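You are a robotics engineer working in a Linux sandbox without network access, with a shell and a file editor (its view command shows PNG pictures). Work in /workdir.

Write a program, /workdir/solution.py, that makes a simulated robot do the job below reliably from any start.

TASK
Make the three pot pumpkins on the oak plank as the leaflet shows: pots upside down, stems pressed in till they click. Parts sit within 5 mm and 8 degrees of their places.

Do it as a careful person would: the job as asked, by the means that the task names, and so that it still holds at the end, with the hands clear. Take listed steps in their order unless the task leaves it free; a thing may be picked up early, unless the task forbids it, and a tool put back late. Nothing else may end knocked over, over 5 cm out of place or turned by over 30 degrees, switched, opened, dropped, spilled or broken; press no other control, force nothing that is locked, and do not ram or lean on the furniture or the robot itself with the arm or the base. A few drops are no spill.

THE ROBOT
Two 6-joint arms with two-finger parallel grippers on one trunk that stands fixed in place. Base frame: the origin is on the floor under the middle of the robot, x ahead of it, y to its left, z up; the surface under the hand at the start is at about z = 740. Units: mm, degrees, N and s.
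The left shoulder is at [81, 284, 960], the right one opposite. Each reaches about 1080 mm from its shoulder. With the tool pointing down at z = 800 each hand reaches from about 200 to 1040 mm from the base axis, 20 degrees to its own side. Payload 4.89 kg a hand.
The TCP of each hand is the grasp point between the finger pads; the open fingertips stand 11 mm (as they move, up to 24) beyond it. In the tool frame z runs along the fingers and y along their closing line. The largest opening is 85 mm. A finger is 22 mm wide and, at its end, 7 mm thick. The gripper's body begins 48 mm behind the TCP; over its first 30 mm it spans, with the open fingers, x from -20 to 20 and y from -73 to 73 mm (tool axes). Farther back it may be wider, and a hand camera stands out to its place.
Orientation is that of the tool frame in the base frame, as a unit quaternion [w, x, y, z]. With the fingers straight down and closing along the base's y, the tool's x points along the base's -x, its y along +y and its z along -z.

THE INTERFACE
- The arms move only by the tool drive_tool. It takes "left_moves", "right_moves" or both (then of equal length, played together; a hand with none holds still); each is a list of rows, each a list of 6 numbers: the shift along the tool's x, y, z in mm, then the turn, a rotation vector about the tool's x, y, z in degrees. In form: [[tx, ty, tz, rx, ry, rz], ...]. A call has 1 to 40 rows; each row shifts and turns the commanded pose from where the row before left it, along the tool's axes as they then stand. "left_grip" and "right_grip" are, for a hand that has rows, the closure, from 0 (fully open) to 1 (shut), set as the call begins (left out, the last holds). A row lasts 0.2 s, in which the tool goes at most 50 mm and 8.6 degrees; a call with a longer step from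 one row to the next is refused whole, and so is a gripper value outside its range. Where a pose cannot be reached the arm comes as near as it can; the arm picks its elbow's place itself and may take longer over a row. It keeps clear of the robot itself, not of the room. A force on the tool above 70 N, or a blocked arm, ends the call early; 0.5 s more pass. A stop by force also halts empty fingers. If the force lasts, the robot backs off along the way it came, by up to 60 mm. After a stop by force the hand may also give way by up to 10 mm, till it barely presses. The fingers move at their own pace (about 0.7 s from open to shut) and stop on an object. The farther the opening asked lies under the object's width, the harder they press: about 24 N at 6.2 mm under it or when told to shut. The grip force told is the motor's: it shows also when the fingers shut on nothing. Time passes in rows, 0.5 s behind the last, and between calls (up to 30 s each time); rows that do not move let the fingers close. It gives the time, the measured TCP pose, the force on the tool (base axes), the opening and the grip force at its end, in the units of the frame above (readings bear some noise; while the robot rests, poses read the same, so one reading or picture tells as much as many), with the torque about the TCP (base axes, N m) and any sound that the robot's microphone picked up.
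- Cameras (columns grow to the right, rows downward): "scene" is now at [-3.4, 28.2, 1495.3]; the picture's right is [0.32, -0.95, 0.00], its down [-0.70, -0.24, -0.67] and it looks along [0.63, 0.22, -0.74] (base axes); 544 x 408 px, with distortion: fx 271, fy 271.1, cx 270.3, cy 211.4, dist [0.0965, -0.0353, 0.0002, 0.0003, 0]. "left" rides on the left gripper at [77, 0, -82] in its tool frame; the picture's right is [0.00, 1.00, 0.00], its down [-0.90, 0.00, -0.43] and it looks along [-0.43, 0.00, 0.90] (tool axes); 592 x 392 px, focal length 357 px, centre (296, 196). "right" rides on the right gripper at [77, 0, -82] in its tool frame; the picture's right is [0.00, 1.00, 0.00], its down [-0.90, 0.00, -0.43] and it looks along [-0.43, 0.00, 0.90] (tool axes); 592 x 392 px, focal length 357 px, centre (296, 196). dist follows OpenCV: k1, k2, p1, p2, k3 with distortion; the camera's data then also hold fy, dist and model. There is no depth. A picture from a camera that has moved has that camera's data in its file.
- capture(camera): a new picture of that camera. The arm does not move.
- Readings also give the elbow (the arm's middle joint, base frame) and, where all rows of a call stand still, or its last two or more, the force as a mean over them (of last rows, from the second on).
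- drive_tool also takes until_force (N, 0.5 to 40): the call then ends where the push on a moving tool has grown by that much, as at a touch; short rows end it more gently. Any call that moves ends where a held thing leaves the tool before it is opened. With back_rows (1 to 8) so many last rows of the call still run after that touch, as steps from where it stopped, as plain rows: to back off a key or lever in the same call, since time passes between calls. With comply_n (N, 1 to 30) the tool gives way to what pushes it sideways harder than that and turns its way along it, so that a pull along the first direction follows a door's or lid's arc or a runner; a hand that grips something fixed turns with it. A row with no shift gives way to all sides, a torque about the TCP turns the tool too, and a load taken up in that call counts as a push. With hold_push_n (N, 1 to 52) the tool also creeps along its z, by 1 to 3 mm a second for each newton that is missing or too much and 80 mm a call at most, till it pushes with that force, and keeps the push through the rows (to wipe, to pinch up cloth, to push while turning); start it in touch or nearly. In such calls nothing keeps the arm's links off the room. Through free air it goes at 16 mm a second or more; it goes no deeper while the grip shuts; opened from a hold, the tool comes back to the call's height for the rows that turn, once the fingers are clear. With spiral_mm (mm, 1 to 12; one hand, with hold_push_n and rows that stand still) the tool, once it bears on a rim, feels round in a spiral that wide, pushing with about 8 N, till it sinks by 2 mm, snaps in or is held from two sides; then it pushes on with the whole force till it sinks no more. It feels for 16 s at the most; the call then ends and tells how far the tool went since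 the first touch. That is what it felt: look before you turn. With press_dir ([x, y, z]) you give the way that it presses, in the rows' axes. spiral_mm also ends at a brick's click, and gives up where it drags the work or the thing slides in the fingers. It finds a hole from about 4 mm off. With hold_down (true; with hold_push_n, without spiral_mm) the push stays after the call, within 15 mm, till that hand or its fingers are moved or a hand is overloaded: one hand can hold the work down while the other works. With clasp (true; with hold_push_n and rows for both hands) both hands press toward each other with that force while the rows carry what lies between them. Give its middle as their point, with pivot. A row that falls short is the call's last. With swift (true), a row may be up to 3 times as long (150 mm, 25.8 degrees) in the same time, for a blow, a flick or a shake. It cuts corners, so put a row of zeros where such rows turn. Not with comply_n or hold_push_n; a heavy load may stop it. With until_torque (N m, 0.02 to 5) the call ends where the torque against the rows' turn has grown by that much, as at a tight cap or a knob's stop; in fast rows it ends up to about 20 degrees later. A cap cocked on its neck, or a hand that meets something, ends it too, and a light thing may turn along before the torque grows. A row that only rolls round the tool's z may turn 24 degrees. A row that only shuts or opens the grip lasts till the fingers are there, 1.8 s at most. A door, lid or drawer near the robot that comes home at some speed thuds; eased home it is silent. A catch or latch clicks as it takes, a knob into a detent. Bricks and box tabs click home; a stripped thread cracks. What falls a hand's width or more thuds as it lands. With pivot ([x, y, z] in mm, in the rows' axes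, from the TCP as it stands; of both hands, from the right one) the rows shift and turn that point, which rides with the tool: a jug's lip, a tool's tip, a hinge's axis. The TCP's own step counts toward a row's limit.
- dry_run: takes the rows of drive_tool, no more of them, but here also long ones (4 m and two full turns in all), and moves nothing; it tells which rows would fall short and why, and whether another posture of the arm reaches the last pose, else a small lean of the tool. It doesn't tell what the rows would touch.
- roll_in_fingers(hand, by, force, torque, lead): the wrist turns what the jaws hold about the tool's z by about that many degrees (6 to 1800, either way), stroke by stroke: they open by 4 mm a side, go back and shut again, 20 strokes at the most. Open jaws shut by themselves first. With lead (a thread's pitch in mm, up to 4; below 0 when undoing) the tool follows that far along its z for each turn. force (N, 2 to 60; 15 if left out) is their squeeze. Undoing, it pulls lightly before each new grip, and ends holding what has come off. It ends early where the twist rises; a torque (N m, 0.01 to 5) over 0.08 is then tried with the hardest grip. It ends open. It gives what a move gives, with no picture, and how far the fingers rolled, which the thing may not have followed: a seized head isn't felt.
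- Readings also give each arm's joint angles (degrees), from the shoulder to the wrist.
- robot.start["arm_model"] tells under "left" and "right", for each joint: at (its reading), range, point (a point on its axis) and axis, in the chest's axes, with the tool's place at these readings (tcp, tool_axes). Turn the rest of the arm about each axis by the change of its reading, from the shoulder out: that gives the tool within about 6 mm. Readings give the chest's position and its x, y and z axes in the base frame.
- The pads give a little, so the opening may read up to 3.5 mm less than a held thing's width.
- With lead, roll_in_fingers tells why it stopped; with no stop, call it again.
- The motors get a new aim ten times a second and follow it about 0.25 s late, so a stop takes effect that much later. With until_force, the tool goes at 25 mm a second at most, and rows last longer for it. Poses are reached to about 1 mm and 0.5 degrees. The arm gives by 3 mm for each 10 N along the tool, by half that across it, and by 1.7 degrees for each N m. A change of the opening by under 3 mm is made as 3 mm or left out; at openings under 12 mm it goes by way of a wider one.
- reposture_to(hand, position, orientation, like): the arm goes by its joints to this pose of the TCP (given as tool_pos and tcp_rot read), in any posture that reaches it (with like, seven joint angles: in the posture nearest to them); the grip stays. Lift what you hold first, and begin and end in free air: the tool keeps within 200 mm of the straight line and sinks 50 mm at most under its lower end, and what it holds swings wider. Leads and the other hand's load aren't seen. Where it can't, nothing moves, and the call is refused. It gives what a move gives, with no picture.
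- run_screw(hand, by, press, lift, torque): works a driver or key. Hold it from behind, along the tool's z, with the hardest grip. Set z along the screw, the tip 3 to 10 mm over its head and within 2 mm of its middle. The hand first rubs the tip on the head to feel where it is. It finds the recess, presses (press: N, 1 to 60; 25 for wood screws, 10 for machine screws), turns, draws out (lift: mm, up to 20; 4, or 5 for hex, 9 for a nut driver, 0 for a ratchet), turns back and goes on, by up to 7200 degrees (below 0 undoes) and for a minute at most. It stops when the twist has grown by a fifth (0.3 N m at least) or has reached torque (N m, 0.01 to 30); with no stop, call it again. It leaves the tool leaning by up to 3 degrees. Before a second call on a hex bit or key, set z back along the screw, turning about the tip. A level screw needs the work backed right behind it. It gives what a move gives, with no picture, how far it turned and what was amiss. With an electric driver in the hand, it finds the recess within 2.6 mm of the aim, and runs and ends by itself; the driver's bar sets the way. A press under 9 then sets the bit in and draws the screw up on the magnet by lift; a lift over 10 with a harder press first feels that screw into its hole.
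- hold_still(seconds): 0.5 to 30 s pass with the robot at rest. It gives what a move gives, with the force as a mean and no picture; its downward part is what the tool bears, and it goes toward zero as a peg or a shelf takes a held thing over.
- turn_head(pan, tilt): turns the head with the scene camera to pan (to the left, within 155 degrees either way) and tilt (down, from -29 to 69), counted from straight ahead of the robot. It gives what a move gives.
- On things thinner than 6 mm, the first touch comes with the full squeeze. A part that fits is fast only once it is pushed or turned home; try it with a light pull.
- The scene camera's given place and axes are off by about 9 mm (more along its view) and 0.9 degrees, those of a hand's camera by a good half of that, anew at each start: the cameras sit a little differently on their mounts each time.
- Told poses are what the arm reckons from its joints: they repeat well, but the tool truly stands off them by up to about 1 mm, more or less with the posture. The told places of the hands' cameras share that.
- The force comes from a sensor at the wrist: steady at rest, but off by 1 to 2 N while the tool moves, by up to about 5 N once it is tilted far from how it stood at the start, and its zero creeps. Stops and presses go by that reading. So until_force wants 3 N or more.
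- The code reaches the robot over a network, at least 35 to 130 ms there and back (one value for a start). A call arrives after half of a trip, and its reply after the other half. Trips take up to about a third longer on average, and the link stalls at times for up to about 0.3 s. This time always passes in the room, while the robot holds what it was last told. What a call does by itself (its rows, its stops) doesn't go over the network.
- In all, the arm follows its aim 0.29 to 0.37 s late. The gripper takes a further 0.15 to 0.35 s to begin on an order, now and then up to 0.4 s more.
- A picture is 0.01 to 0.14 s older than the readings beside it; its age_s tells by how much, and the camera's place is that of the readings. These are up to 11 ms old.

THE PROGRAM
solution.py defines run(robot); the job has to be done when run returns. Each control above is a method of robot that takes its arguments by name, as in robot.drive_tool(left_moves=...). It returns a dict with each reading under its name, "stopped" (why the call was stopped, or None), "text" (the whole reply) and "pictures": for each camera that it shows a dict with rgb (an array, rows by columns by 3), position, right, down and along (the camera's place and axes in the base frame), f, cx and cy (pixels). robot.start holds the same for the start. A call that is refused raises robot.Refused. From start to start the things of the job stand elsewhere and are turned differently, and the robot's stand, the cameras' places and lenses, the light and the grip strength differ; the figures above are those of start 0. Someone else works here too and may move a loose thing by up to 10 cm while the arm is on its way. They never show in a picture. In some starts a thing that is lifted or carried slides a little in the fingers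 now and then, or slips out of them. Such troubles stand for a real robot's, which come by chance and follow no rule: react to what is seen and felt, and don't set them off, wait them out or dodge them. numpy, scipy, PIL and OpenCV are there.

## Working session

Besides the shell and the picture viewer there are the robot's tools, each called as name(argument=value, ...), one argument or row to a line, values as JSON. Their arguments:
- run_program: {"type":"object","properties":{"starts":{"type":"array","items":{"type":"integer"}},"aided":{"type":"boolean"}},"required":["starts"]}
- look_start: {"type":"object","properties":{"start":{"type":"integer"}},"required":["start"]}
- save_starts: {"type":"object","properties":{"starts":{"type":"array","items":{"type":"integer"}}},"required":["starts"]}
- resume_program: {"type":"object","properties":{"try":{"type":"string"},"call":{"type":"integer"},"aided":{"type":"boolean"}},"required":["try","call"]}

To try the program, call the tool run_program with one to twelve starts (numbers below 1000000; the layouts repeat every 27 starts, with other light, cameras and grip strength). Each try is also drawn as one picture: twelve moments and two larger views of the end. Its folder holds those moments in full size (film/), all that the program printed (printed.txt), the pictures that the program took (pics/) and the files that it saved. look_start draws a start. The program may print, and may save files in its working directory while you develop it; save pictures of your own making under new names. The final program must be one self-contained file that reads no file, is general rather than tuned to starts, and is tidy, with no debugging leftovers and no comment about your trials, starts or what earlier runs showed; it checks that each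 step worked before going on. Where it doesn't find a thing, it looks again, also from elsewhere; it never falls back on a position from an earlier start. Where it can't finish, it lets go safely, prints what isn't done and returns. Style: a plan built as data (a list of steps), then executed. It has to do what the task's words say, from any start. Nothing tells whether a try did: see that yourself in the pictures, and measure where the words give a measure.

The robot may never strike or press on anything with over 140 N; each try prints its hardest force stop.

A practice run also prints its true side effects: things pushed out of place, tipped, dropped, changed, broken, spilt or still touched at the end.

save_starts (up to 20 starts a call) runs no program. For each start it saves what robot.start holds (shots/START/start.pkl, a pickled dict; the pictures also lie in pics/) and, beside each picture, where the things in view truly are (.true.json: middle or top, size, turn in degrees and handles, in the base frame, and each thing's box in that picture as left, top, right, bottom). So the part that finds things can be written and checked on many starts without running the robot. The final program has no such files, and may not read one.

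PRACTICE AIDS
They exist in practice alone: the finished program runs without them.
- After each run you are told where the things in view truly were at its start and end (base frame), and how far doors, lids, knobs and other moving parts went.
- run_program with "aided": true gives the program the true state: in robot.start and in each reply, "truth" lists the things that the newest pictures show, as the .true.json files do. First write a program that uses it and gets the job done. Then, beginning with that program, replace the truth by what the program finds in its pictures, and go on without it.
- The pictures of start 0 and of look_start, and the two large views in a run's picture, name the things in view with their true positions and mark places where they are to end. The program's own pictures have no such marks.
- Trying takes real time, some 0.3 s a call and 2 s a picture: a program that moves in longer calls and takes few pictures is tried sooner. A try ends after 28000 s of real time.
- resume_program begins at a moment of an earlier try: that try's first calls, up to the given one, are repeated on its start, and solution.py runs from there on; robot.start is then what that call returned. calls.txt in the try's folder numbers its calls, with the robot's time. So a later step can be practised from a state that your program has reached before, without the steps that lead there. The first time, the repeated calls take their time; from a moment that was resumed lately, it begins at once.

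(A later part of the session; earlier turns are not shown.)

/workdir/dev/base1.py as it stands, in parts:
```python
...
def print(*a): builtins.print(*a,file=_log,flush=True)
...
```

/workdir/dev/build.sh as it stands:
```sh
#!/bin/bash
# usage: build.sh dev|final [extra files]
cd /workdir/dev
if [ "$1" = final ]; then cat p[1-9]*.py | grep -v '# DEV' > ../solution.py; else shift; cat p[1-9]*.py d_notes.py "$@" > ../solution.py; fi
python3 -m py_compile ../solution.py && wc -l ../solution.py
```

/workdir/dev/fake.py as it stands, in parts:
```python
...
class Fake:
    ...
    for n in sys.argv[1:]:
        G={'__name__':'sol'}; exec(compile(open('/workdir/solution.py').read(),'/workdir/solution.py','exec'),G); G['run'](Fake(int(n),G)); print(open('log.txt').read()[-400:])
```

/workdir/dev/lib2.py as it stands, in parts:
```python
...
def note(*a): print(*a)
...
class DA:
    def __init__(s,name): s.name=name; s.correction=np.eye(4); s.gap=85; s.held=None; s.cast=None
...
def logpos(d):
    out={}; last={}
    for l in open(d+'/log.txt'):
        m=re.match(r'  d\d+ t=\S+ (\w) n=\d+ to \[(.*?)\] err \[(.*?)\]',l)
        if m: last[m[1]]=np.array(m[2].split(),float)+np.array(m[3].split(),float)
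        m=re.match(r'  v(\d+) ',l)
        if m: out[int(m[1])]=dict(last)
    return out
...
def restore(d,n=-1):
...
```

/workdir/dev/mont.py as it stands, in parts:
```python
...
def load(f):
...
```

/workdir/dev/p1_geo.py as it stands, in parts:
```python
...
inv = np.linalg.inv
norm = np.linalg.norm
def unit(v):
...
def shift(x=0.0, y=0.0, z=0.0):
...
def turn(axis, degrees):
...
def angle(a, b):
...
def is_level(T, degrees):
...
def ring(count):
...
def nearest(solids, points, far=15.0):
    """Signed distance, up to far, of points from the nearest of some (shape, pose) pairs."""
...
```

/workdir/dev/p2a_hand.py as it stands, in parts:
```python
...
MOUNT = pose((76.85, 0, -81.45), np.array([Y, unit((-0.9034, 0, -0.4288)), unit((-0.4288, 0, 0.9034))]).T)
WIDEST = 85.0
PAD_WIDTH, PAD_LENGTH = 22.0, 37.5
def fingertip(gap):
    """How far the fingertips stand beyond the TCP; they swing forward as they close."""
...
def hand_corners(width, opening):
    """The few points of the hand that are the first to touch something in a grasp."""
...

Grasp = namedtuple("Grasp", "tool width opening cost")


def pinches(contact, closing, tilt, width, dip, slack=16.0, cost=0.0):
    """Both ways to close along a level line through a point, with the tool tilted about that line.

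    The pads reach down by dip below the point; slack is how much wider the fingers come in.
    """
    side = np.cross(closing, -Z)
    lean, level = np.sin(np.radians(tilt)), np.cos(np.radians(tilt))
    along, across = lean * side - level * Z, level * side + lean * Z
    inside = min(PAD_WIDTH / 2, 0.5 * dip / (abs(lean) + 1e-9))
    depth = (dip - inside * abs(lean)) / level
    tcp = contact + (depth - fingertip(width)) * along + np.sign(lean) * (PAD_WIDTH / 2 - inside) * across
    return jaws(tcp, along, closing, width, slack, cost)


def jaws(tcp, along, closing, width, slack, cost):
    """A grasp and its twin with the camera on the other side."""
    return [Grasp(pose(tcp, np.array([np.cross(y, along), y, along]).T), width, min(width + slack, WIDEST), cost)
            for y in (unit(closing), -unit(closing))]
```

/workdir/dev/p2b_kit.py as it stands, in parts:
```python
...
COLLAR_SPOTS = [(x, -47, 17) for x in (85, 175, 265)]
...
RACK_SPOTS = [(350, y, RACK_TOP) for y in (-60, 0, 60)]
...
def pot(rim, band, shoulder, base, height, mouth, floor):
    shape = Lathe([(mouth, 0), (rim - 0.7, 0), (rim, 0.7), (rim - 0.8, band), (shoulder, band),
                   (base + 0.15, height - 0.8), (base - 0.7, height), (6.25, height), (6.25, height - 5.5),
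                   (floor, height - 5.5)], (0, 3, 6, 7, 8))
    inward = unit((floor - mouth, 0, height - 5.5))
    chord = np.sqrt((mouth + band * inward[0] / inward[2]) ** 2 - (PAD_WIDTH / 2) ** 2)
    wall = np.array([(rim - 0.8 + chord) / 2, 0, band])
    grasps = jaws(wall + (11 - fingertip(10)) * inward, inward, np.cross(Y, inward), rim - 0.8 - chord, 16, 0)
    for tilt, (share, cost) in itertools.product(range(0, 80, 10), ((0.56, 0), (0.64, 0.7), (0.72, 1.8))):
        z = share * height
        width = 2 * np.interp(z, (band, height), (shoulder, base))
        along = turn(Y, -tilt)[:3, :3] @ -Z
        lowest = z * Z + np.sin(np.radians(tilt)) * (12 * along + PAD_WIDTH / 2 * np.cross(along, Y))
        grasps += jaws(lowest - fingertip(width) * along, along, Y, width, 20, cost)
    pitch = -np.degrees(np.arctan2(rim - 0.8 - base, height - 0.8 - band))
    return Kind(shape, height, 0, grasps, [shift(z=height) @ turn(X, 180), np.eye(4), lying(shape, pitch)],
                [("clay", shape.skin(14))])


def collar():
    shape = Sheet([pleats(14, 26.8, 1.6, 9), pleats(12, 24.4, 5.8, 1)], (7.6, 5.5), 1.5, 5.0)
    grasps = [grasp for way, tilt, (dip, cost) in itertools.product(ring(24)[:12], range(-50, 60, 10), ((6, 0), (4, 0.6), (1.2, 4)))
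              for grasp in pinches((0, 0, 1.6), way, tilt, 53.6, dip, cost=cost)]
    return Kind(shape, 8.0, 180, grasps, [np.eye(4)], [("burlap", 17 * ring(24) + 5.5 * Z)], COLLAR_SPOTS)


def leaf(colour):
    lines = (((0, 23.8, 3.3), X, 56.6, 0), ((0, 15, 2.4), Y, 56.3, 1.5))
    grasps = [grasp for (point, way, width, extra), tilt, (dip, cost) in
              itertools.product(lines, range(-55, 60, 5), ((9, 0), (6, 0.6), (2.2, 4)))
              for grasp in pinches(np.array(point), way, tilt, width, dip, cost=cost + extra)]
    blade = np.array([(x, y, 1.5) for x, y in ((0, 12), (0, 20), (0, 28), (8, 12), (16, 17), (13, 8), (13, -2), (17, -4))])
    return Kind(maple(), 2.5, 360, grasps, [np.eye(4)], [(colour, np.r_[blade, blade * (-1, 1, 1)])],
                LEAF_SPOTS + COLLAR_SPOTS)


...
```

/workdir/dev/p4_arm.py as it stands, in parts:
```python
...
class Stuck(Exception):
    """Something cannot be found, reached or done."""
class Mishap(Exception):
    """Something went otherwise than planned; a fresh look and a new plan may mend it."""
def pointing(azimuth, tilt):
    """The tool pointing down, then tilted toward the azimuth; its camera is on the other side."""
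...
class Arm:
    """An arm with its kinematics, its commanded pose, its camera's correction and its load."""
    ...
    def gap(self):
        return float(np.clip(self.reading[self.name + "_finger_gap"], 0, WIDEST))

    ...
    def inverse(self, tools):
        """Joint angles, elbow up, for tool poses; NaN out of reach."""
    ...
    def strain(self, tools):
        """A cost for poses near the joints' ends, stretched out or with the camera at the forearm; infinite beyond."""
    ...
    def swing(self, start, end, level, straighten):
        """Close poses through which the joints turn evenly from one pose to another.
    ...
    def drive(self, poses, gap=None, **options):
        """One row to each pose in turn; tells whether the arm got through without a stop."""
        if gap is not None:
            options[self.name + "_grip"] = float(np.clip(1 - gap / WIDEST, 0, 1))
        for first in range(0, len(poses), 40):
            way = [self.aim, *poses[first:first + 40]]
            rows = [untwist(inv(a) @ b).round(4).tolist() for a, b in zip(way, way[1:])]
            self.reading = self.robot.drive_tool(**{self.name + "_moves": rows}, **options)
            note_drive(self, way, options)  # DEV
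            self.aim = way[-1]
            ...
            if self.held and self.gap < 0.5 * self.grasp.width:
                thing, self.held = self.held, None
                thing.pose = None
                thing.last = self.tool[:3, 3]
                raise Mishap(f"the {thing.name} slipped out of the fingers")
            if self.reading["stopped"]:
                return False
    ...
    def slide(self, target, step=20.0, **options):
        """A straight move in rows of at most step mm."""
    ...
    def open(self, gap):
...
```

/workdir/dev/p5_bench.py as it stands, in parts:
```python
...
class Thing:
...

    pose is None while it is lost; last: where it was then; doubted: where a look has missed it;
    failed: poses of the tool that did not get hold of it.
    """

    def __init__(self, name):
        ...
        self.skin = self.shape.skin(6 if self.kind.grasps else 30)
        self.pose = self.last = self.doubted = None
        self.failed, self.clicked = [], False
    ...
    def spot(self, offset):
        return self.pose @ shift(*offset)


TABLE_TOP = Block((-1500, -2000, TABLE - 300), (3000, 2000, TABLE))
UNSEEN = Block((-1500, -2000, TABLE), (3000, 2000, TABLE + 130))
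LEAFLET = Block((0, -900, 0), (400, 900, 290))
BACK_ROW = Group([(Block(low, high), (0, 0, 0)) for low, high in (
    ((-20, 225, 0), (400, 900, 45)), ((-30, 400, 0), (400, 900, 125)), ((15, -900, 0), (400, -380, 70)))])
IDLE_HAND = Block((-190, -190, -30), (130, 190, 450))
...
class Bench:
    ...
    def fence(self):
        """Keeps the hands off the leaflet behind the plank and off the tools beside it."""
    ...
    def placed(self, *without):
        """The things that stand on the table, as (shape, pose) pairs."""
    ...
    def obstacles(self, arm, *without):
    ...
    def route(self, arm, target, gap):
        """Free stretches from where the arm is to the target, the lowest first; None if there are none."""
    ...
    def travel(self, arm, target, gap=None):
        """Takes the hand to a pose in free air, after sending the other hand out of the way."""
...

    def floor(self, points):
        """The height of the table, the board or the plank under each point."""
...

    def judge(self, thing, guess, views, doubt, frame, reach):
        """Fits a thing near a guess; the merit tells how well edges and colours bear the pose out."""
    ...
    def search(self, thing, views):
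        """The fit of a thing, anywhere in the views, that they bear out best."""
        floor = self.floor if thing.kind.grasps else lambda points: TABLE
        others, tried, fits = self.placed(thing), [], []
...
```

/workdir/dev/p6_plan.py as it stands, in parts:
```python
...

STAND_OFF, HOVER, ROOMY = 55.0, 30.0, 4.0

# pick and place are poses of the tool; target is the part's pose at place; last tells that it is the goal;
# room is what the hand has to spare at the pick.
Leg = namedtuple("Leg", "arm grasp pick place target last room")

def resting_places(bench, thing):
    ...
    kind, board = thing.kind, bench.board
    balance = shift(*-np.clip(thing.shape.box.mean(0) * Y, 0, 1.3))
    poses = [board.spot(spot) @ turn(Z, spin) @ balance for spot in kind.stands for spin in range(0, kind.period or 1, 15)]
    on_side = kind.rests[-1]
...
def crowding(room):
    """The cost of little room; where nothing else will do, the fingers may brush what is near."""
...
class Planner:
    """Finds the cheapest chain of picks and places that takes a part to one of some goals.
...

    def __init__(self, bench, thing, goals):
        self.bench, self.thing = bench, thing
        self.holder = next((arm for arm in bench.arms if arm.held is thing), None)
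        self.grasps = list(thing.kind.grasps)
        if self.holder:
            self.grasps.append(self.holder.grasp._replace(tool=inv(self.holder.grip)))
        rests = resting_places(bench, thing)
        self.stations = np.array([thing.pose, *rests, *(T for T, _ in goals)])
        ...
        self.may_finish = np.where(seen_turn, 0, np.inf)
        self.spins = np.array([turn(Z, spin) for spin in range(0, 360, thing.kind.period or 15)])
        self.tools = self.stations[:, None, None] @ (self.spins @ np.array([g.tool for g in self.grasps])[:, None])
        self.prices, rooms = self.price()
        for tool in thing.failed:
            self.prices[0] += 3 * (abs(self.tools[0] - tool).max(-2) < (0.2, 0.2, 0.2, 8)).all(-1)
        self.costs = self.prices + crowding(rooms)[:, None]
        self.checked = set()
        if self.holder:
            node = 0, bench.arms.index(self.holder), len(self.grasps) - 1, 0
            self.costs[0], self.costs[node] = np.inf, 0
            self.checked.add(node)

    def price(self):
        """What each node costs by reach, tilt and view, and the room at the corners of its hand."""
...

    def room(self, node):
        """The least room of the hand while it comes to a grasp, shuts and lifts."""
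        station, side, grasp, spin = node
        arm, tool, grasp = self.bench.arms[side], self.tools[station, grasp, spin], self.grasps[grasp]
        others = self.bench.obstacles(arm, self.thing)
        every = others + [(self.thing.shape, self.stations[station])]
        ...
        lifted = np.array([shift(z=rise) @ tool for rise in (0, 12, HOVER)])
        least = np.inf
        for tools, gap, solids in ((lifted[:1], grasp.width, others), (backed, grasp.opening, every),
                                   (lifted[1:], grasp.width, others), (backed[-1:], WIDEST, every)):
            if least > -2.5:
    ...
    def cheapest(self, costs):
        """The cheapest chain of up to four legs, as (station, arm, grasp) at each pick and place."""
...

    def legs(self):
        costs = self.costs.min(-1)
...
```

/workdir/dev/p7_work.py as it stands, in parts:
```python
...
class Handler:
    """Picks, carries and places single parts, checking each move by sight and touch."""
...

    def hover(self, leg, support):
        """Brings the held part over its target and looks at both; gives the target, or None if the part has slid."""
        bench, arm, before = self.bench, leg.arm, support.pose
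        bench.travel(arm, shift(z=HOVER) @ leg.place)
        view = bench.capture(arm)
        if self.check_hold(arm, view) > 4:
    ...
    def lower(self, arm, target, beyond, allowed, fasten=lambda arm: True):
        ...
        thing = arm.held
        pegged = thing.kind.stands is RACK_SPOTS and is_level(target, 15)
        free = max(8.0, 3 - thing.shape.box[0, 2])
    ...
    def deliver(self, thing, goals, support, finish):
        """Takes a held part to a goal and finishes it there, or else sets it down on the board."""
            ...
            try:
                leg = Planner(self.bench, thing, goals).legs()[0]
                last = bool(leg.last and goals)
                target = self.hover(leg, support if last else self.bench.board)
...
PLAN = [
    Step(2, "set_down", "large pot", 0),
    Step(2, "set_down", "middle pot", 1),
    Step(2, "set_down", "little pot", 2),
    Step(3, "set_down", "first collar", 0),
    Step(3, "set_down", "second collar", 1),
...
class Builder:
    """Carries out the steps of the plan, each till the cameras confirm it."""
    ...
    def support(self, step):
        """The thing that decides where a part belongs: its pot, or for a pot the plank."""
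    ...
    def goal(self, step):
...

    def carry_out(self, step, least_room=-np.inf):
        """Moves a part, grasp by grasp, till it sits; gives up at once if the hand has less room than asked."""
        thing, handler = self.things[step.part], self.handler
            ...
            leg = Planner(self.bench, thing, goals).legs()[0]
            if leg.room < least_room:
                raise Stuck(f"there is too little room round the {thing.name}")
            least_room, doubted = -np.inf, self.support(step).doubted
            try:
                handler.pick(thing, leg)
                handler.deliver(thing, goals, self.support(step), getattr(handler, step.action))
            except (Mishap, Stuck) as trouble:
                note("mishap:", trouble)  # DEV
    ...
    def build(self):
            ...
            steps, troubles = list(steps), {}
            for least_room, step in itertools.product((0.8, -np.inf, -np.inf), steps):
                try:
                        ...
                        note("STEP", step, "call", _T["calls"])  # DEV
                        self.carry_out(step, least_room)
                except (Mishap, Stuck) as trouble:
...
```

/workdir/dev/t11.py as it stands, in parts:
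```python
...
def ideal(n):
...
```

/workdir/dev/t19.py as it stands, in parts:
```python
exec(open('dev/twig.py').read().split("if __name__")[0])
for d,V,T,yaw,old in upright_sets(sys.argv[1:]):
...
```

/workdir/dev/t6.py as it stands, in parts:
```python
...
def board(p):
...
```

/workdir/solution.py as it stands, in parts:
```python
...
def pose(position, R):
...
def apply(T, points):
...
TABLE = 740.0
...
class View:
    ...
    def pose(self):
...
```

```bash
cd /workdir && cp -r dev /tmp/dev_bak1 && python3 - <<'E'
def sub(f,a,b):
    s=open(f).read(); assert s.count(a)==1,(f,a,s.count(a)); open(f,'w').write(s.replace(a,b))
f='dev/p2b_kit.py'
sub(f,'''    for tilt, (share, cost) in itertools.product(range(0, 80, 10), ((0.56, 0), (0.64, 0.7), (0.72, 1.8))):
        z = share * height
        width = 2 * np.interp(z, (band, height), (shoulder, base))
        along = turn(Y, -tilt)[:3, :3] @ -Z
        lowest = z * Z + np.sin(np.radians(tilt)) * (12 * along + PAD_WIDTH / 2 * np.cross(along, Y))
        grasps += jaws(lowest - fingertip(width) * along, along, Y, width, 20, cost)
''','''    handy = [(0.56, 20, 0), (0.64, 20, 0.7), (0.72, 20, 1.8)]
    awkward = [(0.42, 10, AWKWARD), (0.6, 10, AWKWARD), (0.85, 10, AWKWARD + 1)]
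    for tilt in range(0, 190, 10):
        along = turn(Y, -tilt)[:3, :3] @ -Z
        for share, slack, cost in handy * (tilt <= 70) + awkward * (tilt <= 130):
            z = share * height
            width = 2 * np.interp(z, (band, height), (shoulder, base))
            lowest = z * Z + np.sin(np.radians(tilt)) * (12 * along + PAD_WIDTH / 2 * np.cross(along, Y))
            grasps += jaws(lowest - fingertip(width) * along, along, Y, width, slack, cost)
        if tilt >= 50 and 2 * rim < WIDEST - 5:
            grasps += jaws(band / 2 * Z + (12 - fingertip(2 * rim)) * along, along, Y, 2 * rim - 0.8, 12, AWKWARD)
''')
sub(f,'''    grasps = [grasp for way, tilt, (dip, cost) in itertools.product(ring(24)[:12], range(-50, 60, 10), ((6, 0), (4, 0.6), (1.2, 4)))
              for grasp in pinches((0, 0, 1.6), way, tilt, 53.6, dip, cost=cost)]
''','''    grasps = [grasp for way in 26.8 * ring(24)[:12] for tilt in range(-50, 60, 10)
              for grasp in edge_pinches(1.6 * Z - way, 1.6 * Z + way, tilt, (6, 4))]
''')
sub(f,'''    lines = (((0, 23.8, 3.3), X, 56.6, 0), ((0, 15, 2.4), Y, 56.3, 1.5))
    grasps = [grasp for (point, way, width, extra), tilt, (dip, cost) in
              itertools.product(lines, range(-55, 60, 5), ((9, 0), (6, 0.6), (2.2, 4)))
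              for grasp in pinches(np.array(point), way, tilt, width, dip, cost=cost + extra)]
''','''    lines = [((-28.3, 23.8, 3.3), (28.3, 23.8, 3.3), 0), ((0, -13.2, 2.4), (0, 43.1, 2.4), 1.5),
             ((-25.3, -5.3, 2), (25.3, -5.3, 2), AWKWARD)]
    lines += [((side * x, y, 2.5), (-side * 25.3, -5.3, 2.5), AWKWARD) for x, y in ((28.3, 23.8), (0, 43.1)) for side in (-1, 1)]
    grasps = [grasp for start, end, cost in lines for tilt in range(-55, 60, 5)
              for grasp in edge_pinches(np.array(start), np.array(end), tilt, (9, 6), cost)]
''')
sub(f,"LEAF_SPOTS + COLLAR_SPOTS)","RACK_SPOTS + COLLAR_SPOTS)")
sub(f,'''def collar():''','''def edge_pinches(start, end, tilt, dips, cost=0.0):
    """Grasps of a flat part between two points of its edge: a deep one, a shallow one, and one that grazes the floor."""
    middle = (start + end) / 2
    return [grasp for dip, extra in zip((*dips, middle[2] + 0.6), (0, 0.6, AWKWARD + abs(tilt) / 10))
            for grasp in pinches(middle, unit(end - start), tilt, norm(end - start), dip, cost + extra)]


def collar():''')
f='dev/p2a_hand.py'
sub(f,'''Grasp = namedtuple("Grasp", "tool width opening cost")
''','''# tool: its pose in the part's frame; grasps that cost AWKWARD or more are kept for parts that lie badly.
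Grasp = namedtuple("Grasp", "tool width opening cost")
AWKWARD = 5.0
''')
sub(f,'''def pinches(contact, closing, tilt, width, dip, slack=16.0, cost=0.0):''','''def pinches(contact, closing, tilt, width, dip, cost):''')
sub(f,'''    The pads reach down by dip below the point; slack is how much wider the fingers come in.
''','''    The pads reach down by dip below the point.
''')
sub(f,"return jaws(tcp, along, closing, width, slack, cost)","return jaws(tcp, along, closing, width, 16, cost)")
sub(f,'''"""A grasp and its twin with the camera on the other side."""''','''"""A grasp and its twin with the camera on the other side; slack is how much wider the fingers come in."""''')

f='dev/p6_plan.py'
sub(f,'''    balance = shift(*-np.clip(thing.shape.box.mean(0) * Y, 0, 1.3))
    poses = [board.spot(spot) @ turn(Z, spin) @ balance for spot''','''    poses = [board.spot(spot) @ turn(Z, spin) for spot''')
sub(f,"STAND_OFF, HOVER, ROOMY = 55.0, 30.0, 4.0","STAND_OFF, HOVER = 55.0, 30.0\nROOMY, TIGHT = 4.0, 0.8")
sub(f,'''    def __init__(self, bench, thing, goals):
        self.bench, self.thing = bench, thing
        self.holder = next((arm for arm in bench.arms if arm.held is thing), None)
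        self.grasps = list(thing.kind.grasps)
        if self.holder:
            self.grasps.append(self.holder.grasp._replace(tool=inv(self.holder.grip)))
''','''    def __init__(self, bench, thing, goals, grasps):
        self.bench, self.thing, self.grasps = bench, thing, list(grasps)
        holder = next((arm for arm in bench.arms if arm.held is thing), None)
        if holder:
            self.grasps.append(holder.grasp._replace(tool=inv(holder.grip)))
''')
sub(f,'''        self.spins = np.array([turn(Z, spin) for spin in range(0, 360, thing.kind.period or 15)])
        self.tools = self.stations[:, None, None] @ (self.spins @ np.array([g.tool for g in self.grasps])[:, None])
        self.prices, rooms = self.price()
        for tool in thing.failed:
            self.prices[0] += 3 * (abs(self.tools[0] - tool).max(-2) < (0.2, 0.2, 0.2, 8)).all(-1)
        self.costs = self.prices + crowding(rooms)[:, None]
        self.checked = set()
        if self.holder:
            node = 0, bench.arms.index(self.holder), len(self.grasps) - 1, 0
''','''        spins = np.array([turn(Z, spin) for spin in range(0, 360, thing.kind.period or 15)])
        self.holds = spins @ np.array([grasp.tool for grasp in self.grasps])[:, None]
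        self.corners = np.array([hand_corners(round(grasp.width), round(grasp.opening)) for grasp in self.grasps])
        self.prices, rooms = (np.array(column) for column in zip(*map(self.price, self.stations)))
        for tool in thing.failed:
            self.prices[0] += 3 * (abs(thing.pose @ self.holds - tool).max(-2) < (0.2, 0.2, 0.2, 8)).all(-1)
        self.costs = self.prices + crowding(rooms)[:, None]
        self.checked = set()
        if holder:
            node = 0, bench.arms.index(holder), len(self.grasps) - 1, 0
''')
s=open(f).read(); a=s.index("    def price(self):"); b=s.index("    def room(self, node):")
s=s[:a]+'''    def price(self, station):
        """What each node at a station costs by reach, tilt and view, and the room at the corners of its hand."""
        tools = station @ self.holds
        tilt = np.degrees(np.arccos(np.clip(-tools[..., 2, 2], -1, 1)))
        sight = np.degrees(np.arcsin(tools[..., 2, :3] @ unit(MOUNT[:3, 3])))
        upright = (tilt < 78) & (sight > -25)
        prices, rooms = np.full((len(self.bench.arms), *tilt.shape), np.inf, np.float32), np.zeros(tilt.shape, np.float32)
        passed = np.r_[tools[upright], tools[upright] @ shift(z=-STAND_OFF), shift(z=HOVER) @ tools[upright]]
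        for arm, own in zip(self.bench.arms, prices):
            own[upright] = arm.strain(passed).reshape(3, -1).max(0)
        prices += (tilt / 50) ** 2 + np.maximum(1 - sight / 35, 0) ** 2
        usable = np.isfinite(prices.min(0))
        points = self.corners[usable.nonzero()[0]] @ tools[usable, :3, :3].transpose(0, 2, 1) + tools[usable, None, :3, 3]
        rooms[usable] = nearest(self.bench.placed(self.thing) + self.bench.surroundings, points, ROOMY).min(1)
        return prices, rooms

    def tool(self, node):
        station, _, grasp, spin = node
        return self.stations[station] @ self.holds[grasp, spin]

'''+s[b:]
a=s.index("    def legs(self):")
s=s[:a]+'''    def first_leg(self):
        """The first leg of the cheapest chain whose nodes have all been checked; None if there is no chain."""
        costs = self.costs.min(-1)
        while chain := self.cheapest(costs):
            nodes = [(station, side, grasp, self.costs[station, side, grasp].argmin())
                     for pick, place, side, grasp in chain for station in (pick, place)]
            fresh = [node for node in nodes if node not in self.checked]
            if not fresh:
                note("plan", self.thing.name, len(self.grasps), len(self.checked), [(n[0], "LR"[n[1]], n[2], round(self.grasps[n[2]].cost, 1), round(float(self.costs[n]), 1), round(float(self.room(n)), 1), round(angle(self.tool(n)[:3, 2], -Z))) for n in np.array(nodes).tolist() for n in [tuple(n)]])  # DEV
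                return self.leg(*nodes[:2])
            for node in fresh:
                self.checked.add(node)
                self.costs[node] = self.prices[node] + crowding(self.room(node))
                costs[node[:3]] = self.costs[node[:3]].min()
        return None

    def leg(self, pick, place):
        first, second = self.tool(pick), self.tool(place)
        return Leg(self.bench.arms[pick[1]], self.grasps[pick[2]], first, second, second @ inv(first) @ self.thing.pose,
                   self.endings[place[0]] < np.inf, self.room(pick))


def next_leg(bench, thing, goals):
    """The first leg toward a goal; awkward grasps come into question only where the handy ones lack room."""
    held = any(arm.held is thing for arm in bench.arms)
    for dearest in (AWKWARD, np.inf):
        leg = Planner(bench, thing, goals, (grasp for grasp in thing.kind.grasps if grasp.cost < dearest)).first_leg()
        if leg and (held or leg.room > TIGHT):
            break
    if leg is None:
        raise Stuck(f"no grasp takes the {thing.name} to its place")
    return leg
'''
s=s.replace('''        station, side, grasp, spin = node
        arm, tool, grasp = self.bench.arms[side], self.tools[station, grasp, spin], self.grasps[grasp]
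''','''        station, side, grasp, _ = node
        arm, tool, grasp = self.bench.arms[side], self.tool(node), self.grasps[grasp]
''')
open(f,'w').write(s)
f='dev/p7_work.py'
sub(f,"leg = Planner(self.bench, thing, goals).legs()[0]\n                last","leg = next_leg(self.bench, thing, goals)\n                last")
sub(f,"leg = Planner(self.bench, thing, goals).legs()[0]\n            if leg.room","leg = next_leg(self.bench, thing, goals)\n            if leg.room")
sub(f,"itertools.product((0.8, -np.inf, -np.inf), steps)","itertools.product((TIGHT, -np.inf, -np.inf), steps)")
sub(f,"pegged = thing.kind.stands is RACK_SPOTS and is_level(target, 15)","pegged = thing.shape.box[0, 2] < 0 and is_level(target, 15)")
E
cat > dev/t31.py <<'E'
# t31.py run:start:view:thing ... : plan from a logged state
exec(open('dev/lib2.py').read())
import sys,resource
for a in sys.argv[1:]:
    run,st,n,k=a.split(':'); b,arm,v=restore(f'runs/{run}_start{st}',int(n)); th=[t for t in b.things.values() if t.name.startswith(k)][0]
    for x in b.arms: x.aim=x.home; x.held=None
    B=Builder.__new__(Builder); B.bench=b; B.things=b.things; step=[s for s in PLAN if s.part==th.name][0]
    t=time.time()
    try: leg=next_leg(b,th,[(B.goal(step),0)]); print(a,'room',leg.room,'w',leg.grasp.width)
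    except Stuck as e: print(a,e)
    print('  ',round(time.time()-t,1),'s',resource.getrusage(0).ru_maxrss//1024,'MB')
E
OMP_NUM_THREADS=1 python3 dev/t31.py 017:70:57:little 017:69:135:red 017:70:44:little 017:63:20:birch; ls dev/lay*.pkl | wc -l; grep -l "lay" dev/t*.py
```

```text
plan little pot 162 380 [(0, 'L', 126, 5.0, 0.0, 5.8, 11), (10, 'L', 126, 5.0, 0.0, 5.8, 3), (10, 'L', 50, 0, 1.6, 6.2, 63), (591, 'L', 50, 0, 1.3, 8.3, 40)]
017:70:57:little room 5.75 w 62.800000000000004
   20.4 s 214 MB
plan red leaf 966 8 [(0, 'R', 595, 5.0, 0.1, 6.9, 15), (10, 'R', 595, 5.0, 0.2, 5.8, 20), (10, 'L', 36, 0, 0.4, 8.4, 25), (145, 'L', 36, 0, 0.8, 6.0, 25)]
017:69:135:red room 6.878525599995546 w 60.9899171994847
   4.3 s 214 MB
plan little pot 50 190 [(0, 'L', 0, 0, 0.1, 6.5, 11), (262, 'L', 0, 0, 1.8, 6.5, 67), (262, 'L', 26, 0, 2.3, 2.5, 63), (591, 'L', 26, 0, 1.3, 7.8, 40)]
017:70:44:little room 6.492249011993408 w 9.697135363445692
   3.8 s 214 MB
plan birch stem 1092 4 [(0, 'R', 71, np.float64(0.5), 0.9, 3.3, 28), (13, 'R', 71, np.float64(0.5), 1.4, 7.7, 60), (13, 'L', 0, np.float64(0.0), 0.0, 7.4, 0), (160, 'L', 0, np.float64(0.0), 0.0, 7.4, 0)]
017:63:20:birch room 3.2630191281029965 w 17.2
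   2.8 s 214 MB
12
dev/t11.py
dev/t13.py
dev/t14.py
dev/t15.py
dev/t23.py
dev/t3.py
dev/t4.py
dev/t6.py
dev/t8.py
dev/t9.py
dev/twig.py
```

```bash
cd /workdir && python3 - <<'E'
def sub(f,a,b):
    s=open(f).read(); assert s.count(a)==1,(f,a,s.count(a)); open(f,'w').write(s.replace(a,b))
f='dev/p4_arm.py'
sub(f,'''                thing, self.held = self.held, None
                thing.pose = None
                thing.last = self.tool[:3, 3]
''','''                thing, self.held = self.held, None
                thing.fell(self.tool @ self.grip)
''')
f='dev/p5_bench.py'
sub(f,'''    pose is None while it is lost; last: where it was then; doubted: where a look has missed it;
    failed: poses of the tool that did not get hold of it.
''','''    pose is None while it is lost; last: where it was then; bound: the pose to which it was last carried;
    doubted: where a look has missed it; failed: poses of the tool that did not get hold of it.
''')
sub(f,"self.pose = self.last = self.doubted = None","self.pose = self.last = self.bound = self.doubted = None")
sub(f,'''        return self.pose @ shift(*offset)
''','''        return self.pose @ shift(*offset)

    def fell(self, T):
        """Takes note of a fall from a pose; close to either end of its way, it may have dropped into that place."""
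        self.last = apply(T, self.shape.box.mean(0))
        ends = [end for end in (self.pose, self.bound) if end is not None and norm((end - T)[:2, 3]) < 30]
        self.pose = ends[0] if ends else None
''')
s=open(f).read(); a=s.index("    def floor(self, points):"); b=s.index("    def judge(")
s=s[:a]+'''    def floor(self, points, *without):
        """The height at which a small ball comes to rest over each point."""
        solids, balls, radius = [(TABLE_TOP, np.eye(4)), *self.placed(*without)], points * (1, 1, 0), 7.0
        balls[:, 2] = TABLE + 160
        for _ in range(9):
            balls[:, 2] -= nearest(solids, balls, 60.0) - radius
        return balls[:, 2] - radius

'''+s[b:]
open(f,'w').write(s)
sub(f,"floor = self.floor if thing.kind.grasps else lambda points: TABLE","floor = (lambda points: self.floor(points, thing)) if thing.kind.grasps else lambda points: TABLE")
f='dev/p6_plan.py'
sub(f,'''    """The first leg toward a goal; awkward grasps come into question only where the handy ones lack room."""''','''    """The first leg toward a goal, or None; awkward grasps come into question only where the handy ones lack room."""''')
sub(f,'''    if leg is None:
        raise Stuck(f"no grasp takes the {thing.name} to its place")
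    return leg
''','''    return leg


def plan_drag(bench, thing):
    """An arm, a pose with its shut fingertips on a part, and the shift that draws the part toward open ground."""
    others = bench.placed(thing) + bench.surroundings
    points = apply(shift(z=2.5) @ thing.pose, thing.skin)
    halo = points + 25 * unit((points - thing.middle) * (1, 1, 0))

    def hindrance(way):
        return (10 * np.mean(nearest(others, np.linspace(points, points + way, 5)) < 0)
                + np.mean(nearest(others, halo + way) < 0))

    top = shift(*thing.middle[:2], *bench.floor(thing.middle[None]))
    for way in sorted(50 * ring(16), key=hindrance)[:5]:
        for tilt, azimuth, arm in itertools.product((0, -20, 20, -40, 40), range(0, 360, 30), bench.arms):
            tool = top @ pointing(azimuth, tilt) @ shift(z=-fingertip(0))
            tools = np.array([shift(*(t * way + rise * Z)) @ tool for t in (0, 0.5, 1) for rise in (4, HOVER)])
            if arm.strain(tools).max() < 1 and arm.room(tools, 0, bench.obstacles(arm, thing)).min() > 1:
                return arm, tool, way
    raise Stuck(f"no hand can get at the {thing.name}")
''')
f='dev/p7_work.py'
sub(f,'''        bench.travel(arm, shift(z=HOVER) @ leg.place)
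''','''        arm.held.bound = leg.target
        bench.travel(arm, shift(z=HOVER) @ leg.place)
''')
sub(f,'''    def hover(self, leg, support):''','''    def drag(self, thing):
        """Draws a part that cannot be gripped where it lies into the open, under the shut fingertips."""
        arm, tool, way = plan_drag(self.bench, thing)
        self.bench.travel(arm, shift(z=HOVER) @ tool, 0)
        arm.slide(shift(z=-8) @ tool, 3, until_force=4)
        arm.slide(shift(*way) @ arm.aim, 3, hold_push_n=5)
        arm.aim = arm.tool
        arm.slide(shift(z=HOVER) @ arm.aim, 6)
        thing.pose, thing.failed = shift(*way) @ thing.pose, []

    def hover(self, leg, support):''')
sub(f,'''                leg = next_leg(self.bench, thing, goals)
                last''','''                leg = next_leg(self.bench, thing, goals)
                if leg is None:
                    raise Stuck(f"the {thing.name} cannot be put down from this grasp")
                last''')
sub(f,'''            if leg.room < least_room:
''','''            if (leg.room if leg else -np.inf) < least_room:
''')
sub(f,'''                handler.pick(thing, leg)
                handler.deliver(thing, goals, self.support(step), getattr(handler, step.action))
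''','''                if leg is None or len(thing.failed) > 3:
                    handler.drag(thing)
                else:
                    handler.pick(thing, leg)
                    handler.deliver(thing, goals, self.support(step), getattr(handler, step.action))
''')
E
cat > dev/drop.py <<'E'

# dev harness: drops parts on purpose, and now and then forces a drag afterwards
_H = dict(stage=None, force_drag=set())
_run0 = run
def run(robot):
    rng = _H['rng'] = np.random.default_rng(int(np.abs(robot.start['left_tool_pos']).sum() * 10))
    names = [s.part for s in PLAN]
    pick = [*rng.choice(names[:3], 1), *rng.choice(names[3:6], 1), *rng.choice(names[6:9], 1), *rng.choice(names[9:], 1)]
    _H['todo'] = {str(n): (str(rng.choice(['transit', 'transit', 'transit', 'lower'])), rng.random() < 0.5, rng.random() < 0.3) for n in pick}
    note('HARNESS', _H['todo'])
    _run0(robot)
_hover = Handler.hover
def _hov(self, leg, support):
    t = _H['todo'].get(leg.arm.held.name)
    if t and (leg.last or not t[1]): _H['stage'] = t[0]
    out = _hover(self, leg, support)
    return out
Handler.hover = _hov
_drive = Arm.drive
def _drv(self, poses, gap=None, **options):
    stage = _H['stage']
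    if self.held and ((stage == 'transit' and len(poses) > 5) or (stage == 'lower' and 'until_force' in options)):
        _H['stage'] = None; name = self.held.name
        if _H['todo'].pop(name)[2]: _H['force_drag'].add(name)
        k = int(_H['rng'].integers(1, len(poses) - 3)) if stage == 'transit' else int(_H['rng'].integers(1, 4))
        _drive(self, poses[:k]); held, self.held = self.held, None
        _drive(self, poses[k:k + 3] if stage == 'transit' else poses[k - 1:k], min(self.gap + 12, WIDEST))
        note('HARNESS dropped', name, stage, k, len(poses), self.tool[:3, 3])
        self.held = None; held.fell(self.tool @ self.grip)
        raise Mishap(f"the {name} slipped out of the fingers")
    return _drive(self, poses, gap, **options)
Arm.drive = _drv
_next = next_leg
def next_leg(bench, thing, goals):
    if thing.name in _H['force_drag']:
        _H['force_drag'].discard(thing.name)
        if thing.pose[2, 3] < 800 and not (thing.kind.period == 0 and thing.pose[2, 2] < -0.9):
            note('HARNESS drag', thing.name); return None
    return _next(bench, thing, goals)
E
cat > dev/ideal.py <<'E'
# whole job with ideal perception on a kinematic robot; args: run folders
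import sys,os,pickle,json,time,glob,re
import numpy as np
sys.path.insert(0,'/workdir/dev'); from fake import Fake
def main(d):
    n=int(d.split('start')[1])%27; L=open(d+'/log.txt').read(); v=int(re.search(r'\n  v(\d+)',L[L.index('STEP'):])[1]); P=pickle.load(open(f'{d}/v{v:03d}.pkl','rb'))['poses']
    os.makedirs(f'/tmp/id{n}',exist_ok=True); os.chdir(f'/tmp/id{n}')
    G={'__name__':'sol'}; exec(compile(open('/workdir/solution.py').read(),'/workdir/solution.py','exec'),G)
    B,U,H=G['Bench'],G['Builder'],G['Handler']; rob=Fake(n,G); st={}
    def survey(s):
        for k,T in P.items(): s.things[k].pose=T
        s.fence()
    def find(s,t):
        if isinstance(t.shape,G['Sheet']) and t.pose[2,3]>800: t.pose=t.pose.copy(); t.pose[2,3]=st[t.name][2,3]
    B.survey=survey; B.find=find; B.capture=lambda s,a:True; H.confirm=lambda *a:True; H.check_hold=lambda *a:0
    pick=H.pick
    def pk(s,t,leg): st['w']=leg.grasp.width; st.setdefault('legs',[]).append(t.name[0]+t.name.split()[1][0]+leg.arm.name[0].upper()+('*' if leg.grasp.cost>=5 else '')); return pick(s,t,leg)
    H.pick=pk; goal=U.goal
    def gl(s,step): st[step.part]=goal(s,step); return st[step.part]
    U.goal=gl; dt=rob.drive_tool
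    def drive(**k):
        o=dt(**k)
        for h in ('left','right'):
            if k.get(h+'_grip')==1: o[h+'_finger_gap']=st['w']-1
        o['text']='click'; return o
    rob.drive_tool=drive; t=time.time(); G['run'](rob); print(n,round(time.time()-t),'s sim',rob.o['clock'],' '.join(st['legs']),flush=True)
for d in [os.path.abspath(d) for d in sys.argv[1:]]: main(d)
E
dev/build.sh dev; export OMP_NUM_THREADS=1; (timeout 500 python3 dev/ideal.py runs/017_start6[39] 2>&1 | tail -8) & (timeout 500 python3 dev/ideal.py runs/015_start5[47] 2>&1 | tail -8); wait
```

```text
1767 ../solution.py
The three pumpkins are made.
9 77 s sim 438.0 lpL lpL mpL mpL lpL lpL fcL scL tcL glL ylL rlL bsR bsL csR ksR
The three pumpkins are made.
15 70 s sim 549.8 lpL lpL mpL mpL lpL lpL fcL scL tcL glR glL ylR ylL rlR rlL bsR bsL ksR csL
The three pumpkins are made.
0 89 s sim 463.2 lpL lpL mpL mpL lpL lpL fcL scL tcL glL ylL rlL bsR* bsL bsL csR ksL
The three pumpkins are made.
3 101 s sim 478.2 lpL lpL mpL mpL lpL lpL fcL scL tcL glL ylL rlR bsR bsL csL csL csL csL csR ksL
```

```bash
cd /workdir && grep 'plan cork\|mishap\|postponed' /tmp/id3/log.txt | sed 's/np.float64//g' | cut -c1-220;  grep 'plan birch\|mishap\|postponed' /tmp/id0/log.txt | sed 's/np.float64//g'| cut -c1-250
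```

```text
plan cork stem 46 6 [(0, 'L', 17, (0.4), 2.3, 1.9, 40), (256, 'L', 17, (0.4), 1.0, 8.0, 50)]
mishap: the left hand found no free way
plan cork stem 46 8 [(0, 'L', 16, (0.4), 1.7, 1.9, 40), (256, 'L', 16, (0.4), 2.2, 8.0, 50)]
mishap: the left hand found no free way
plan cork stem 46 24 [(0, 'L', 17, (0.4), 5.3, 1.9, 40), (256, 'L', 17, (0.4), 1.0, 8.0, 50)]
mishap: the left hand found no free way
plan cork stem 46 22 [(0, 'L', 16, (0.4), 4.7, 1.9, 40), (256, 'L', 16, (0.4), 2.2, 8.0, 50)]
mishap: the left hand found no free way
plan cork stem 46 30 [(0, 'R', 33, (0.4), 1.3, 1.9, 15), (1, 'R', 33, (0.4), 2.2, 4.8, 75), (1, 'L', 0, (0.0), 0.0, 7.8, 0), (256, 'L', 0, (0.0), 0.0, 7.8, 0)]
plan cork stem 46 5 [(0, 'R', 25, (0.4), 2.1, 1.9, 30), (256, 'R', 25, (0.4), 1.4, 6.6, 60)]
plan cork stem 47 2 [(0, 'R', 46, (0.4), 0.0, 1.9, 30), (256, 'R', 46, (0.4), 1.4, 6.6, 60)]
plan birch stem 1092 81 [(0, 'R', 674, (3.1), 6.7, -0.2, 26), (256, 'R', 674, (3.1), 2.2, 0.5, 20), (256, 'L', 617, (0.5), 1.2, 2.8, 30), (17, 'L', 617, (0.5), 1.4, 7.8, 60), (17, 'L', 1, (0.0), 0.0, 7.4, 0), (325, 'L', 1, (0.0), 0.0, 7.4, 0)]
plan birch stem 1152 56 [(0, 'R', 1134, 7, 0.1, 4.2, 16), (295, 'R', 1134, 7, 0.1, 4.4, 14), (295, 'L', 623, (0.5), 1.2, 2.8, 30), (17, 'L', 623, (0.5), 1.4, 7.8, 60), (17, 'L', 1, (0.0), 0.0, 7.4, 0), (325, 'L', 1, (0.0), 0.0, 7.4, 0)]
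plan birch stem 1093 21 [(0, 'R', 1092, 7, 0.0, 4.2, 16), (295, 'R', 1092, 7, 0.1, 4.4, 14), (295, 'L', 617, (0.5), 1.2, 2.8, 30), (17, 'L', 617, (0.5), 1.4, 7.8, 60), (17, 'L', 1, (0.0), 0.0, 7.4, 0), (325, 'L', 1, (0.0), 0.0, 7.4, 0)]
plan birch stem 1092 19 [(0, 'L', 617, (0.5), 1.2, 2.8, 30), (17, 'L', 617, (0.5), 1.4, 7.8, 60), (17, 'L', 1, (0.0), 0.0, 7.4, 0), (325, 'L', 1, (0.0), 0.0, 7.4, 0)]
plan birch stem 1093 19 [(0, 'L', 1092, (0.5), 0.0, 2.8, 30), (17, 'L', 1092, (0.5), 1.4, 7.8, 60), (17, 'L', 1, (0.0), 0.0, 7.4, 0), (325, 'L', 1, (0.0), 0.0, 7.4, 0)]
plan birch stem 1092 2 [(0, 'L', 1, (0.0), 0.0, 7.4, 0), (325, 'L', 1, (0.0), 0.0, 7.4, 0)]
plan birch stem 1093 2 [(0, 'L', 1092, (0.0), 0.0, 7.4, 0), (325, 'L', 1092, (0.0), 0.0, 7.4, 0)]
```

```bash
cd /workdir && python3 - <<'E'
def sub(f,a,b):
    s=open(f).read(); assert s.count(a)==1,(f,a,s.count(a)); open(f,'w').write(s.replace(a,b))
f='dev/p6_plan.py'
sub(f,'''# room is what the hand has to spare at the pick.
Leg = namedtuple("Leg", "arm grasp pick place target last room")''','''# easy tells that the grasp is a handy one with room to spare at the pick.
Leg = namedtuple("Leg", "arm grasp pick place target last easy")''')
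sub(f,'''        first, second = self.tool(pick), self.tool(place)
        return Leg(self.bench.arms[pick[1]], self.grasps[pick[2]], first, second, second @ inv(first) @ self.thing.pose,
                   self.endings[place[0]] < np.inf, self.room(pick))''','''        first, second, grasp = self.tool(pick), self.tool(place), self.grasps[pick[2]]
        return Leg(self.bench.arms[pick[1]], grasp, first, second, second @ inv(first) @ self.thing.pose,
                   self.endings[place[0]] < np.inf, grasp.cost < AWKWARD and self.room(pick) > TIGHT)''')
sub(f,"if leg and (held or leg.room > TIGHT):","if leg and (held or leg.easy):")
f='dev/p7_work.py'
sub(f,'''    def carry_out(self, step, least_room=-np.inf):
        """Moves a part, grasp by grasp, till it sits; gives up at once if the hand has less room than asked."""''','''    def carry_out(self, step, only_easy=False):
        """Moves a part, grasp by grasp, till it sits; with only_easy it leaves a part that is hard to get at."""''')
sub(f,'''            if (leg.room if leg else -np.inf) < least_room:
''','''            if only_easy and not (leg and leg.easy):
''')
sub(f,"least_room, doubted = -np.inf, self.support(step).doubted","only_easy, doubted = False, self.support(step).doubted")
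sub(f,"for least_room, step in itertools.product((TIGHT, -np.inf, -np.inf), steps):","for only_easy, step in itertools.product((True, False, False), steps):")
sub(f,"self.carry_out(step, least_room)","self.carry_out(step, only_easy)")
sub('dev/ideal.py',"    pick=H.pick\n","""    route=B.route
    def rt(s,arm,target,gap):
        r=route(s,arm,target,gap)
        if r is None and sys._getframe(1).f_code.co_name=='travel':
            e=np.array([arm.aim,target]); print('NOROUTE',arm.held and arm.held.name,e[:,:3,3].round().tolist(),arm.inverse(e).round().tolist(),s.room(arm,e,arm.gap).round(1),arm.strain(e).round(1))
            for up in (45,110):
                t=G['paced'](arm.swing(G['shift'](z=up)@e[0],G['shift'](z=up)@e[1],1,1),.4); print('  ',s.room(arm,t,arm.gap).round()[::2],arm.strain(t).round()[::2])
            t=G['straight'](e[1],G['shift'](z=110)@e[1],10); print('  up',s.room(arm,t,85).round(1),arm.strain(t).round(1))
        return r
    B.route=rt
    pick=H.pick
""")
E
dev/build.sh dev; export OMP_NUM_THREADS=1;  timeout 500 python3 dev/ideal.py runs/015_start57 2>&1 | head -20
```

```text
1767 ../solution.py
NOROUTE None [[795.0, 188.0, 940.0], [526.0, -370.0, 810.0]] [[8.0, 41.0, 63.0, 104.0, 90.0, -83.0], [60.0, 68.0, 46.0, 136.0, 124.0, 55.0]] [14. 14.] [0. 0.]
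   [ 14.  14.  14.  14.  14.  14.  14.  14.  14.  14.  14.  14.  14.  14.  14.  -5. -27. -38. -31. -25.] [0. 0. 0. 0. 0. 0. 0. 0. 0. 0. 0. 0. 0. 0. 0. 0. 0. 0. 0. 0.]
   [ 14.  14.  14.  14.  14.  14.  14.  14.  14.  14.  14.  14.  14.  14.  14.  -5. -27. -46. -63. -74.] [0. 0. 0. 0. 0. 0. 0. 0. 0. 0. 0. 0. 0. 0. 0. 0. 0. 0. 0. 0.]
  up [ 14.    6.4  -4.6 -15.6 -23.7 -32.6 -40.3 -50.6 -61.6 -72.6 -74.3] [0. 0. 0. 0. 0. 0. 0. 0. 0. 0. 0.]
NOROUTE None [[795.0, 188.0, 940.0], [526.0, -370.0, 810.0]] [[8.0, 41.0, 63.0, 104.0, 90.0, -83.0], [60.0, 68.0, 46.0, 136.0, 124.0, -125.0]] [14. 14.] [0. 0.]
   [ 14.  14.  14.  14.  14.  14.  14.  14.  14.  14.  14.  14.  14.  14.  13. -15. -35. -33. -26.] [0. 0. 0. 0. 0. 0. 0. 0. 0. 0. 0. 0. 0. 0. 0. 0. 0. 0. 0.]
   [ 14.  14.  14.  14.  14.  14.  14.  14.  14.  14.  14.  14.  14.  14.  14. -14. -39. -60. -74.] [0. 0. 0. 0. 0. 0. 0. 0. 0. 0. 0. 0. 0. 0. 0. 0. 0. 0. 0.]
  up [ 14.    6.   -5.  -14.5 -25.5 -32.3 -39.6 -50.6 -61.6 -72.6 -74.3] [0. 0. 0. 0. 0. 0. 0. 0. 0. 0. 0.]
NOROUTE None [[795.0, 188.0, 940.0], [526.0, -370.0, 810.0]] [[8.0, 41.0, 63.0, 104.0, 90.0, -83.0], [60.0, 68.0, 46.0, 136.0, 124.0, 55.0]] [14. 14.] [0. 0.]
   [ 14.  14.  14.  14.  14.  14.  14.  14.  14.  14.  14.  14.  14.  14.  14.  -5. -27. -38. -31. -25.] [0. 0. 0. 0. 0. 0. 0. 0. 0. 0. 0. 0. 0. 0. 0. 0. 0. 0. 0. 0.]
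   [ 14.  14.  14.  14.  14.  14.  14.  14.  14.  14.  14.  14.  14.  14.  14.  -5. -27. -46. -63. -74.] [0. 0. 0. 0. 0. 0. 0. 0. 0. 0. 0. 0. 0. 0. 0. 0. 0. 0. 0. 0.]
  up [ 14.    6.4  -4.6 -15.6 -23.7 -32.6 -40.3 -50.6 -61.6 -72.6 -74.3] [0. 0. 0. 0. 0. 0. 0. 0. 0. 0. 0.]
NOROUTE None [[795.0, 188.0, 940.0], [526.0, -370.0, 810.0]] [[8.0, 41.0, 63.0, 104.0, 90.0, -83.0], [60.0, 68.0, 46.0, 136.0, 124.0, -125.0]] [14. 14.] [0. 0.]
   [ 14.  14.  14.  14.  14.  14.  14.  14.  14.  14.  14.  14.  14.  14.  13. -15. -35. -33. -26.] [0. 0. 0. 0. 0. 0. 0. 0. 0. 0. 0. 0. 0. 0. 0. 0. 0. 0. 0.]
   [ 14.  14.  14.  14.  14.  14.  14.  14.  14.  14.  14.  14.  14.  14.  14. -14. -39. -60. -74.] [0. 0. 0. 0. 0. 0. 0. 0. 0. 0. 0. 0. 0. 0. 0. 0. 0. 0. 0.]
  up [ 14.    6.   -5.  -14.5 -25.5 -32.3 -39.6 -50.6 -61.6 -72.6 -74.3] [0. 0. 0. 0. 0. 0. 0. 0. 0. 0. 0.]
The three pumpkins are made.
3 117 s sim 478.2 lpL lpL mpL mpL lpL lpL fcL scL tcL glL ylL rlR bsR bsL csL csL csL csL csR ksL
```

```bash
cd /workdir && python3 - <<'E'
def sub(f,a,b):
    s=open(f).read(); assert s.count(a)==1,(f,a,s.count(a)); open(f,'w').write(s.replace(a,b))
f='dev/p6_plan.py'
sub(f,'''        least = np.inf
        for tools, gap, solids in ((lifted[:1], grasp.width, others), (backed, grasp.opening, every),
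                                   (lifted[1:], grasp.width, others), (backed[-1:], WIDEST, every)):''','''        coming = np.array([shift(z=rise) @ backed[-1] for rise in (0, 90)])
        least = np.inf
        for tools, gap, solids in ((lifted[:1], grasp.width, others), (backed, grasp.opening, every),
                                   (lifted[1:], grasp.width, others), (coming, WIDEST, every)):''')
E
dev/build.sh dev; export OMP_NUM_THREADS=1;  (timeout 570 python3 dev/ideal.py runs/015_start57 runs/010_start4[89] runs/010_start50 2>&1 | cut -c1-200 | head -20) & (timeout 570 python3 dev/ideal.py runs/017_start6[5678] runs/017_start7[1] 2>&1 | cut -c1-200| head -20); wait
```

```text
1768 ../solution.py
The three pumpkins are made.
3 82 s sim 467.2 lpL lpL mpL mpL lpL lpL fcL scL tcL glL ylL rlR bsR bsL csR ksL
Traceback (most recent call last):
  File "/workdir/dev/ideal.py", line 37, in <module>
    for d in [os.path.abspath(d) for d in sys.argv[1:]]: main(d)
                                                         ~~~~^^^
  File "/workdir/dev/ideal.py", line 6, in main
    n=int(d.split('start')[1])%27; L=open(d+'/log.txt').read(); v=int(re.search(r'\n  v(\d+)',L[L.index('STEP'):])[1]); P=pickle.load(open(f'{d}/v{v:03d}.pkl','rb'))['poses']
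                                                                                                ~~~~~~~^^^^^^^^
ValueError: substring not found
The three pumpkins are made.
11 73 s sim 435.0 lpL lpL mpL mpL lpL lpL fcL scL tcL glL ylL rlR bsR bsL csL ksR
The three pumpkins are made.
12 80 s sim 485.0 lpL lpL mpL mpL lpL lpL fcL scL tcL glL ylL rlL bsR bsL csR csL ksR
The three pumpkins are made.
13 84 s sim 472.6 lpL lpL mpL mpL lpL lpL fcL scL tcL glL ylL rlL bsR bsL csR ksR ksL
The three pumpkins are made.
14 107 s sim 502.8 lpL lpL mpL mpL lpL lpL fcL scL tcL glL ylL rlR rlL bsR bsL ksL csR csL
The three pumpkins are made.
17 106 s sim 466.4 lpL lpR mpL mpL lpL lpL fcL scL tcR glL ylL rlR bsR bsL csR ksR
```

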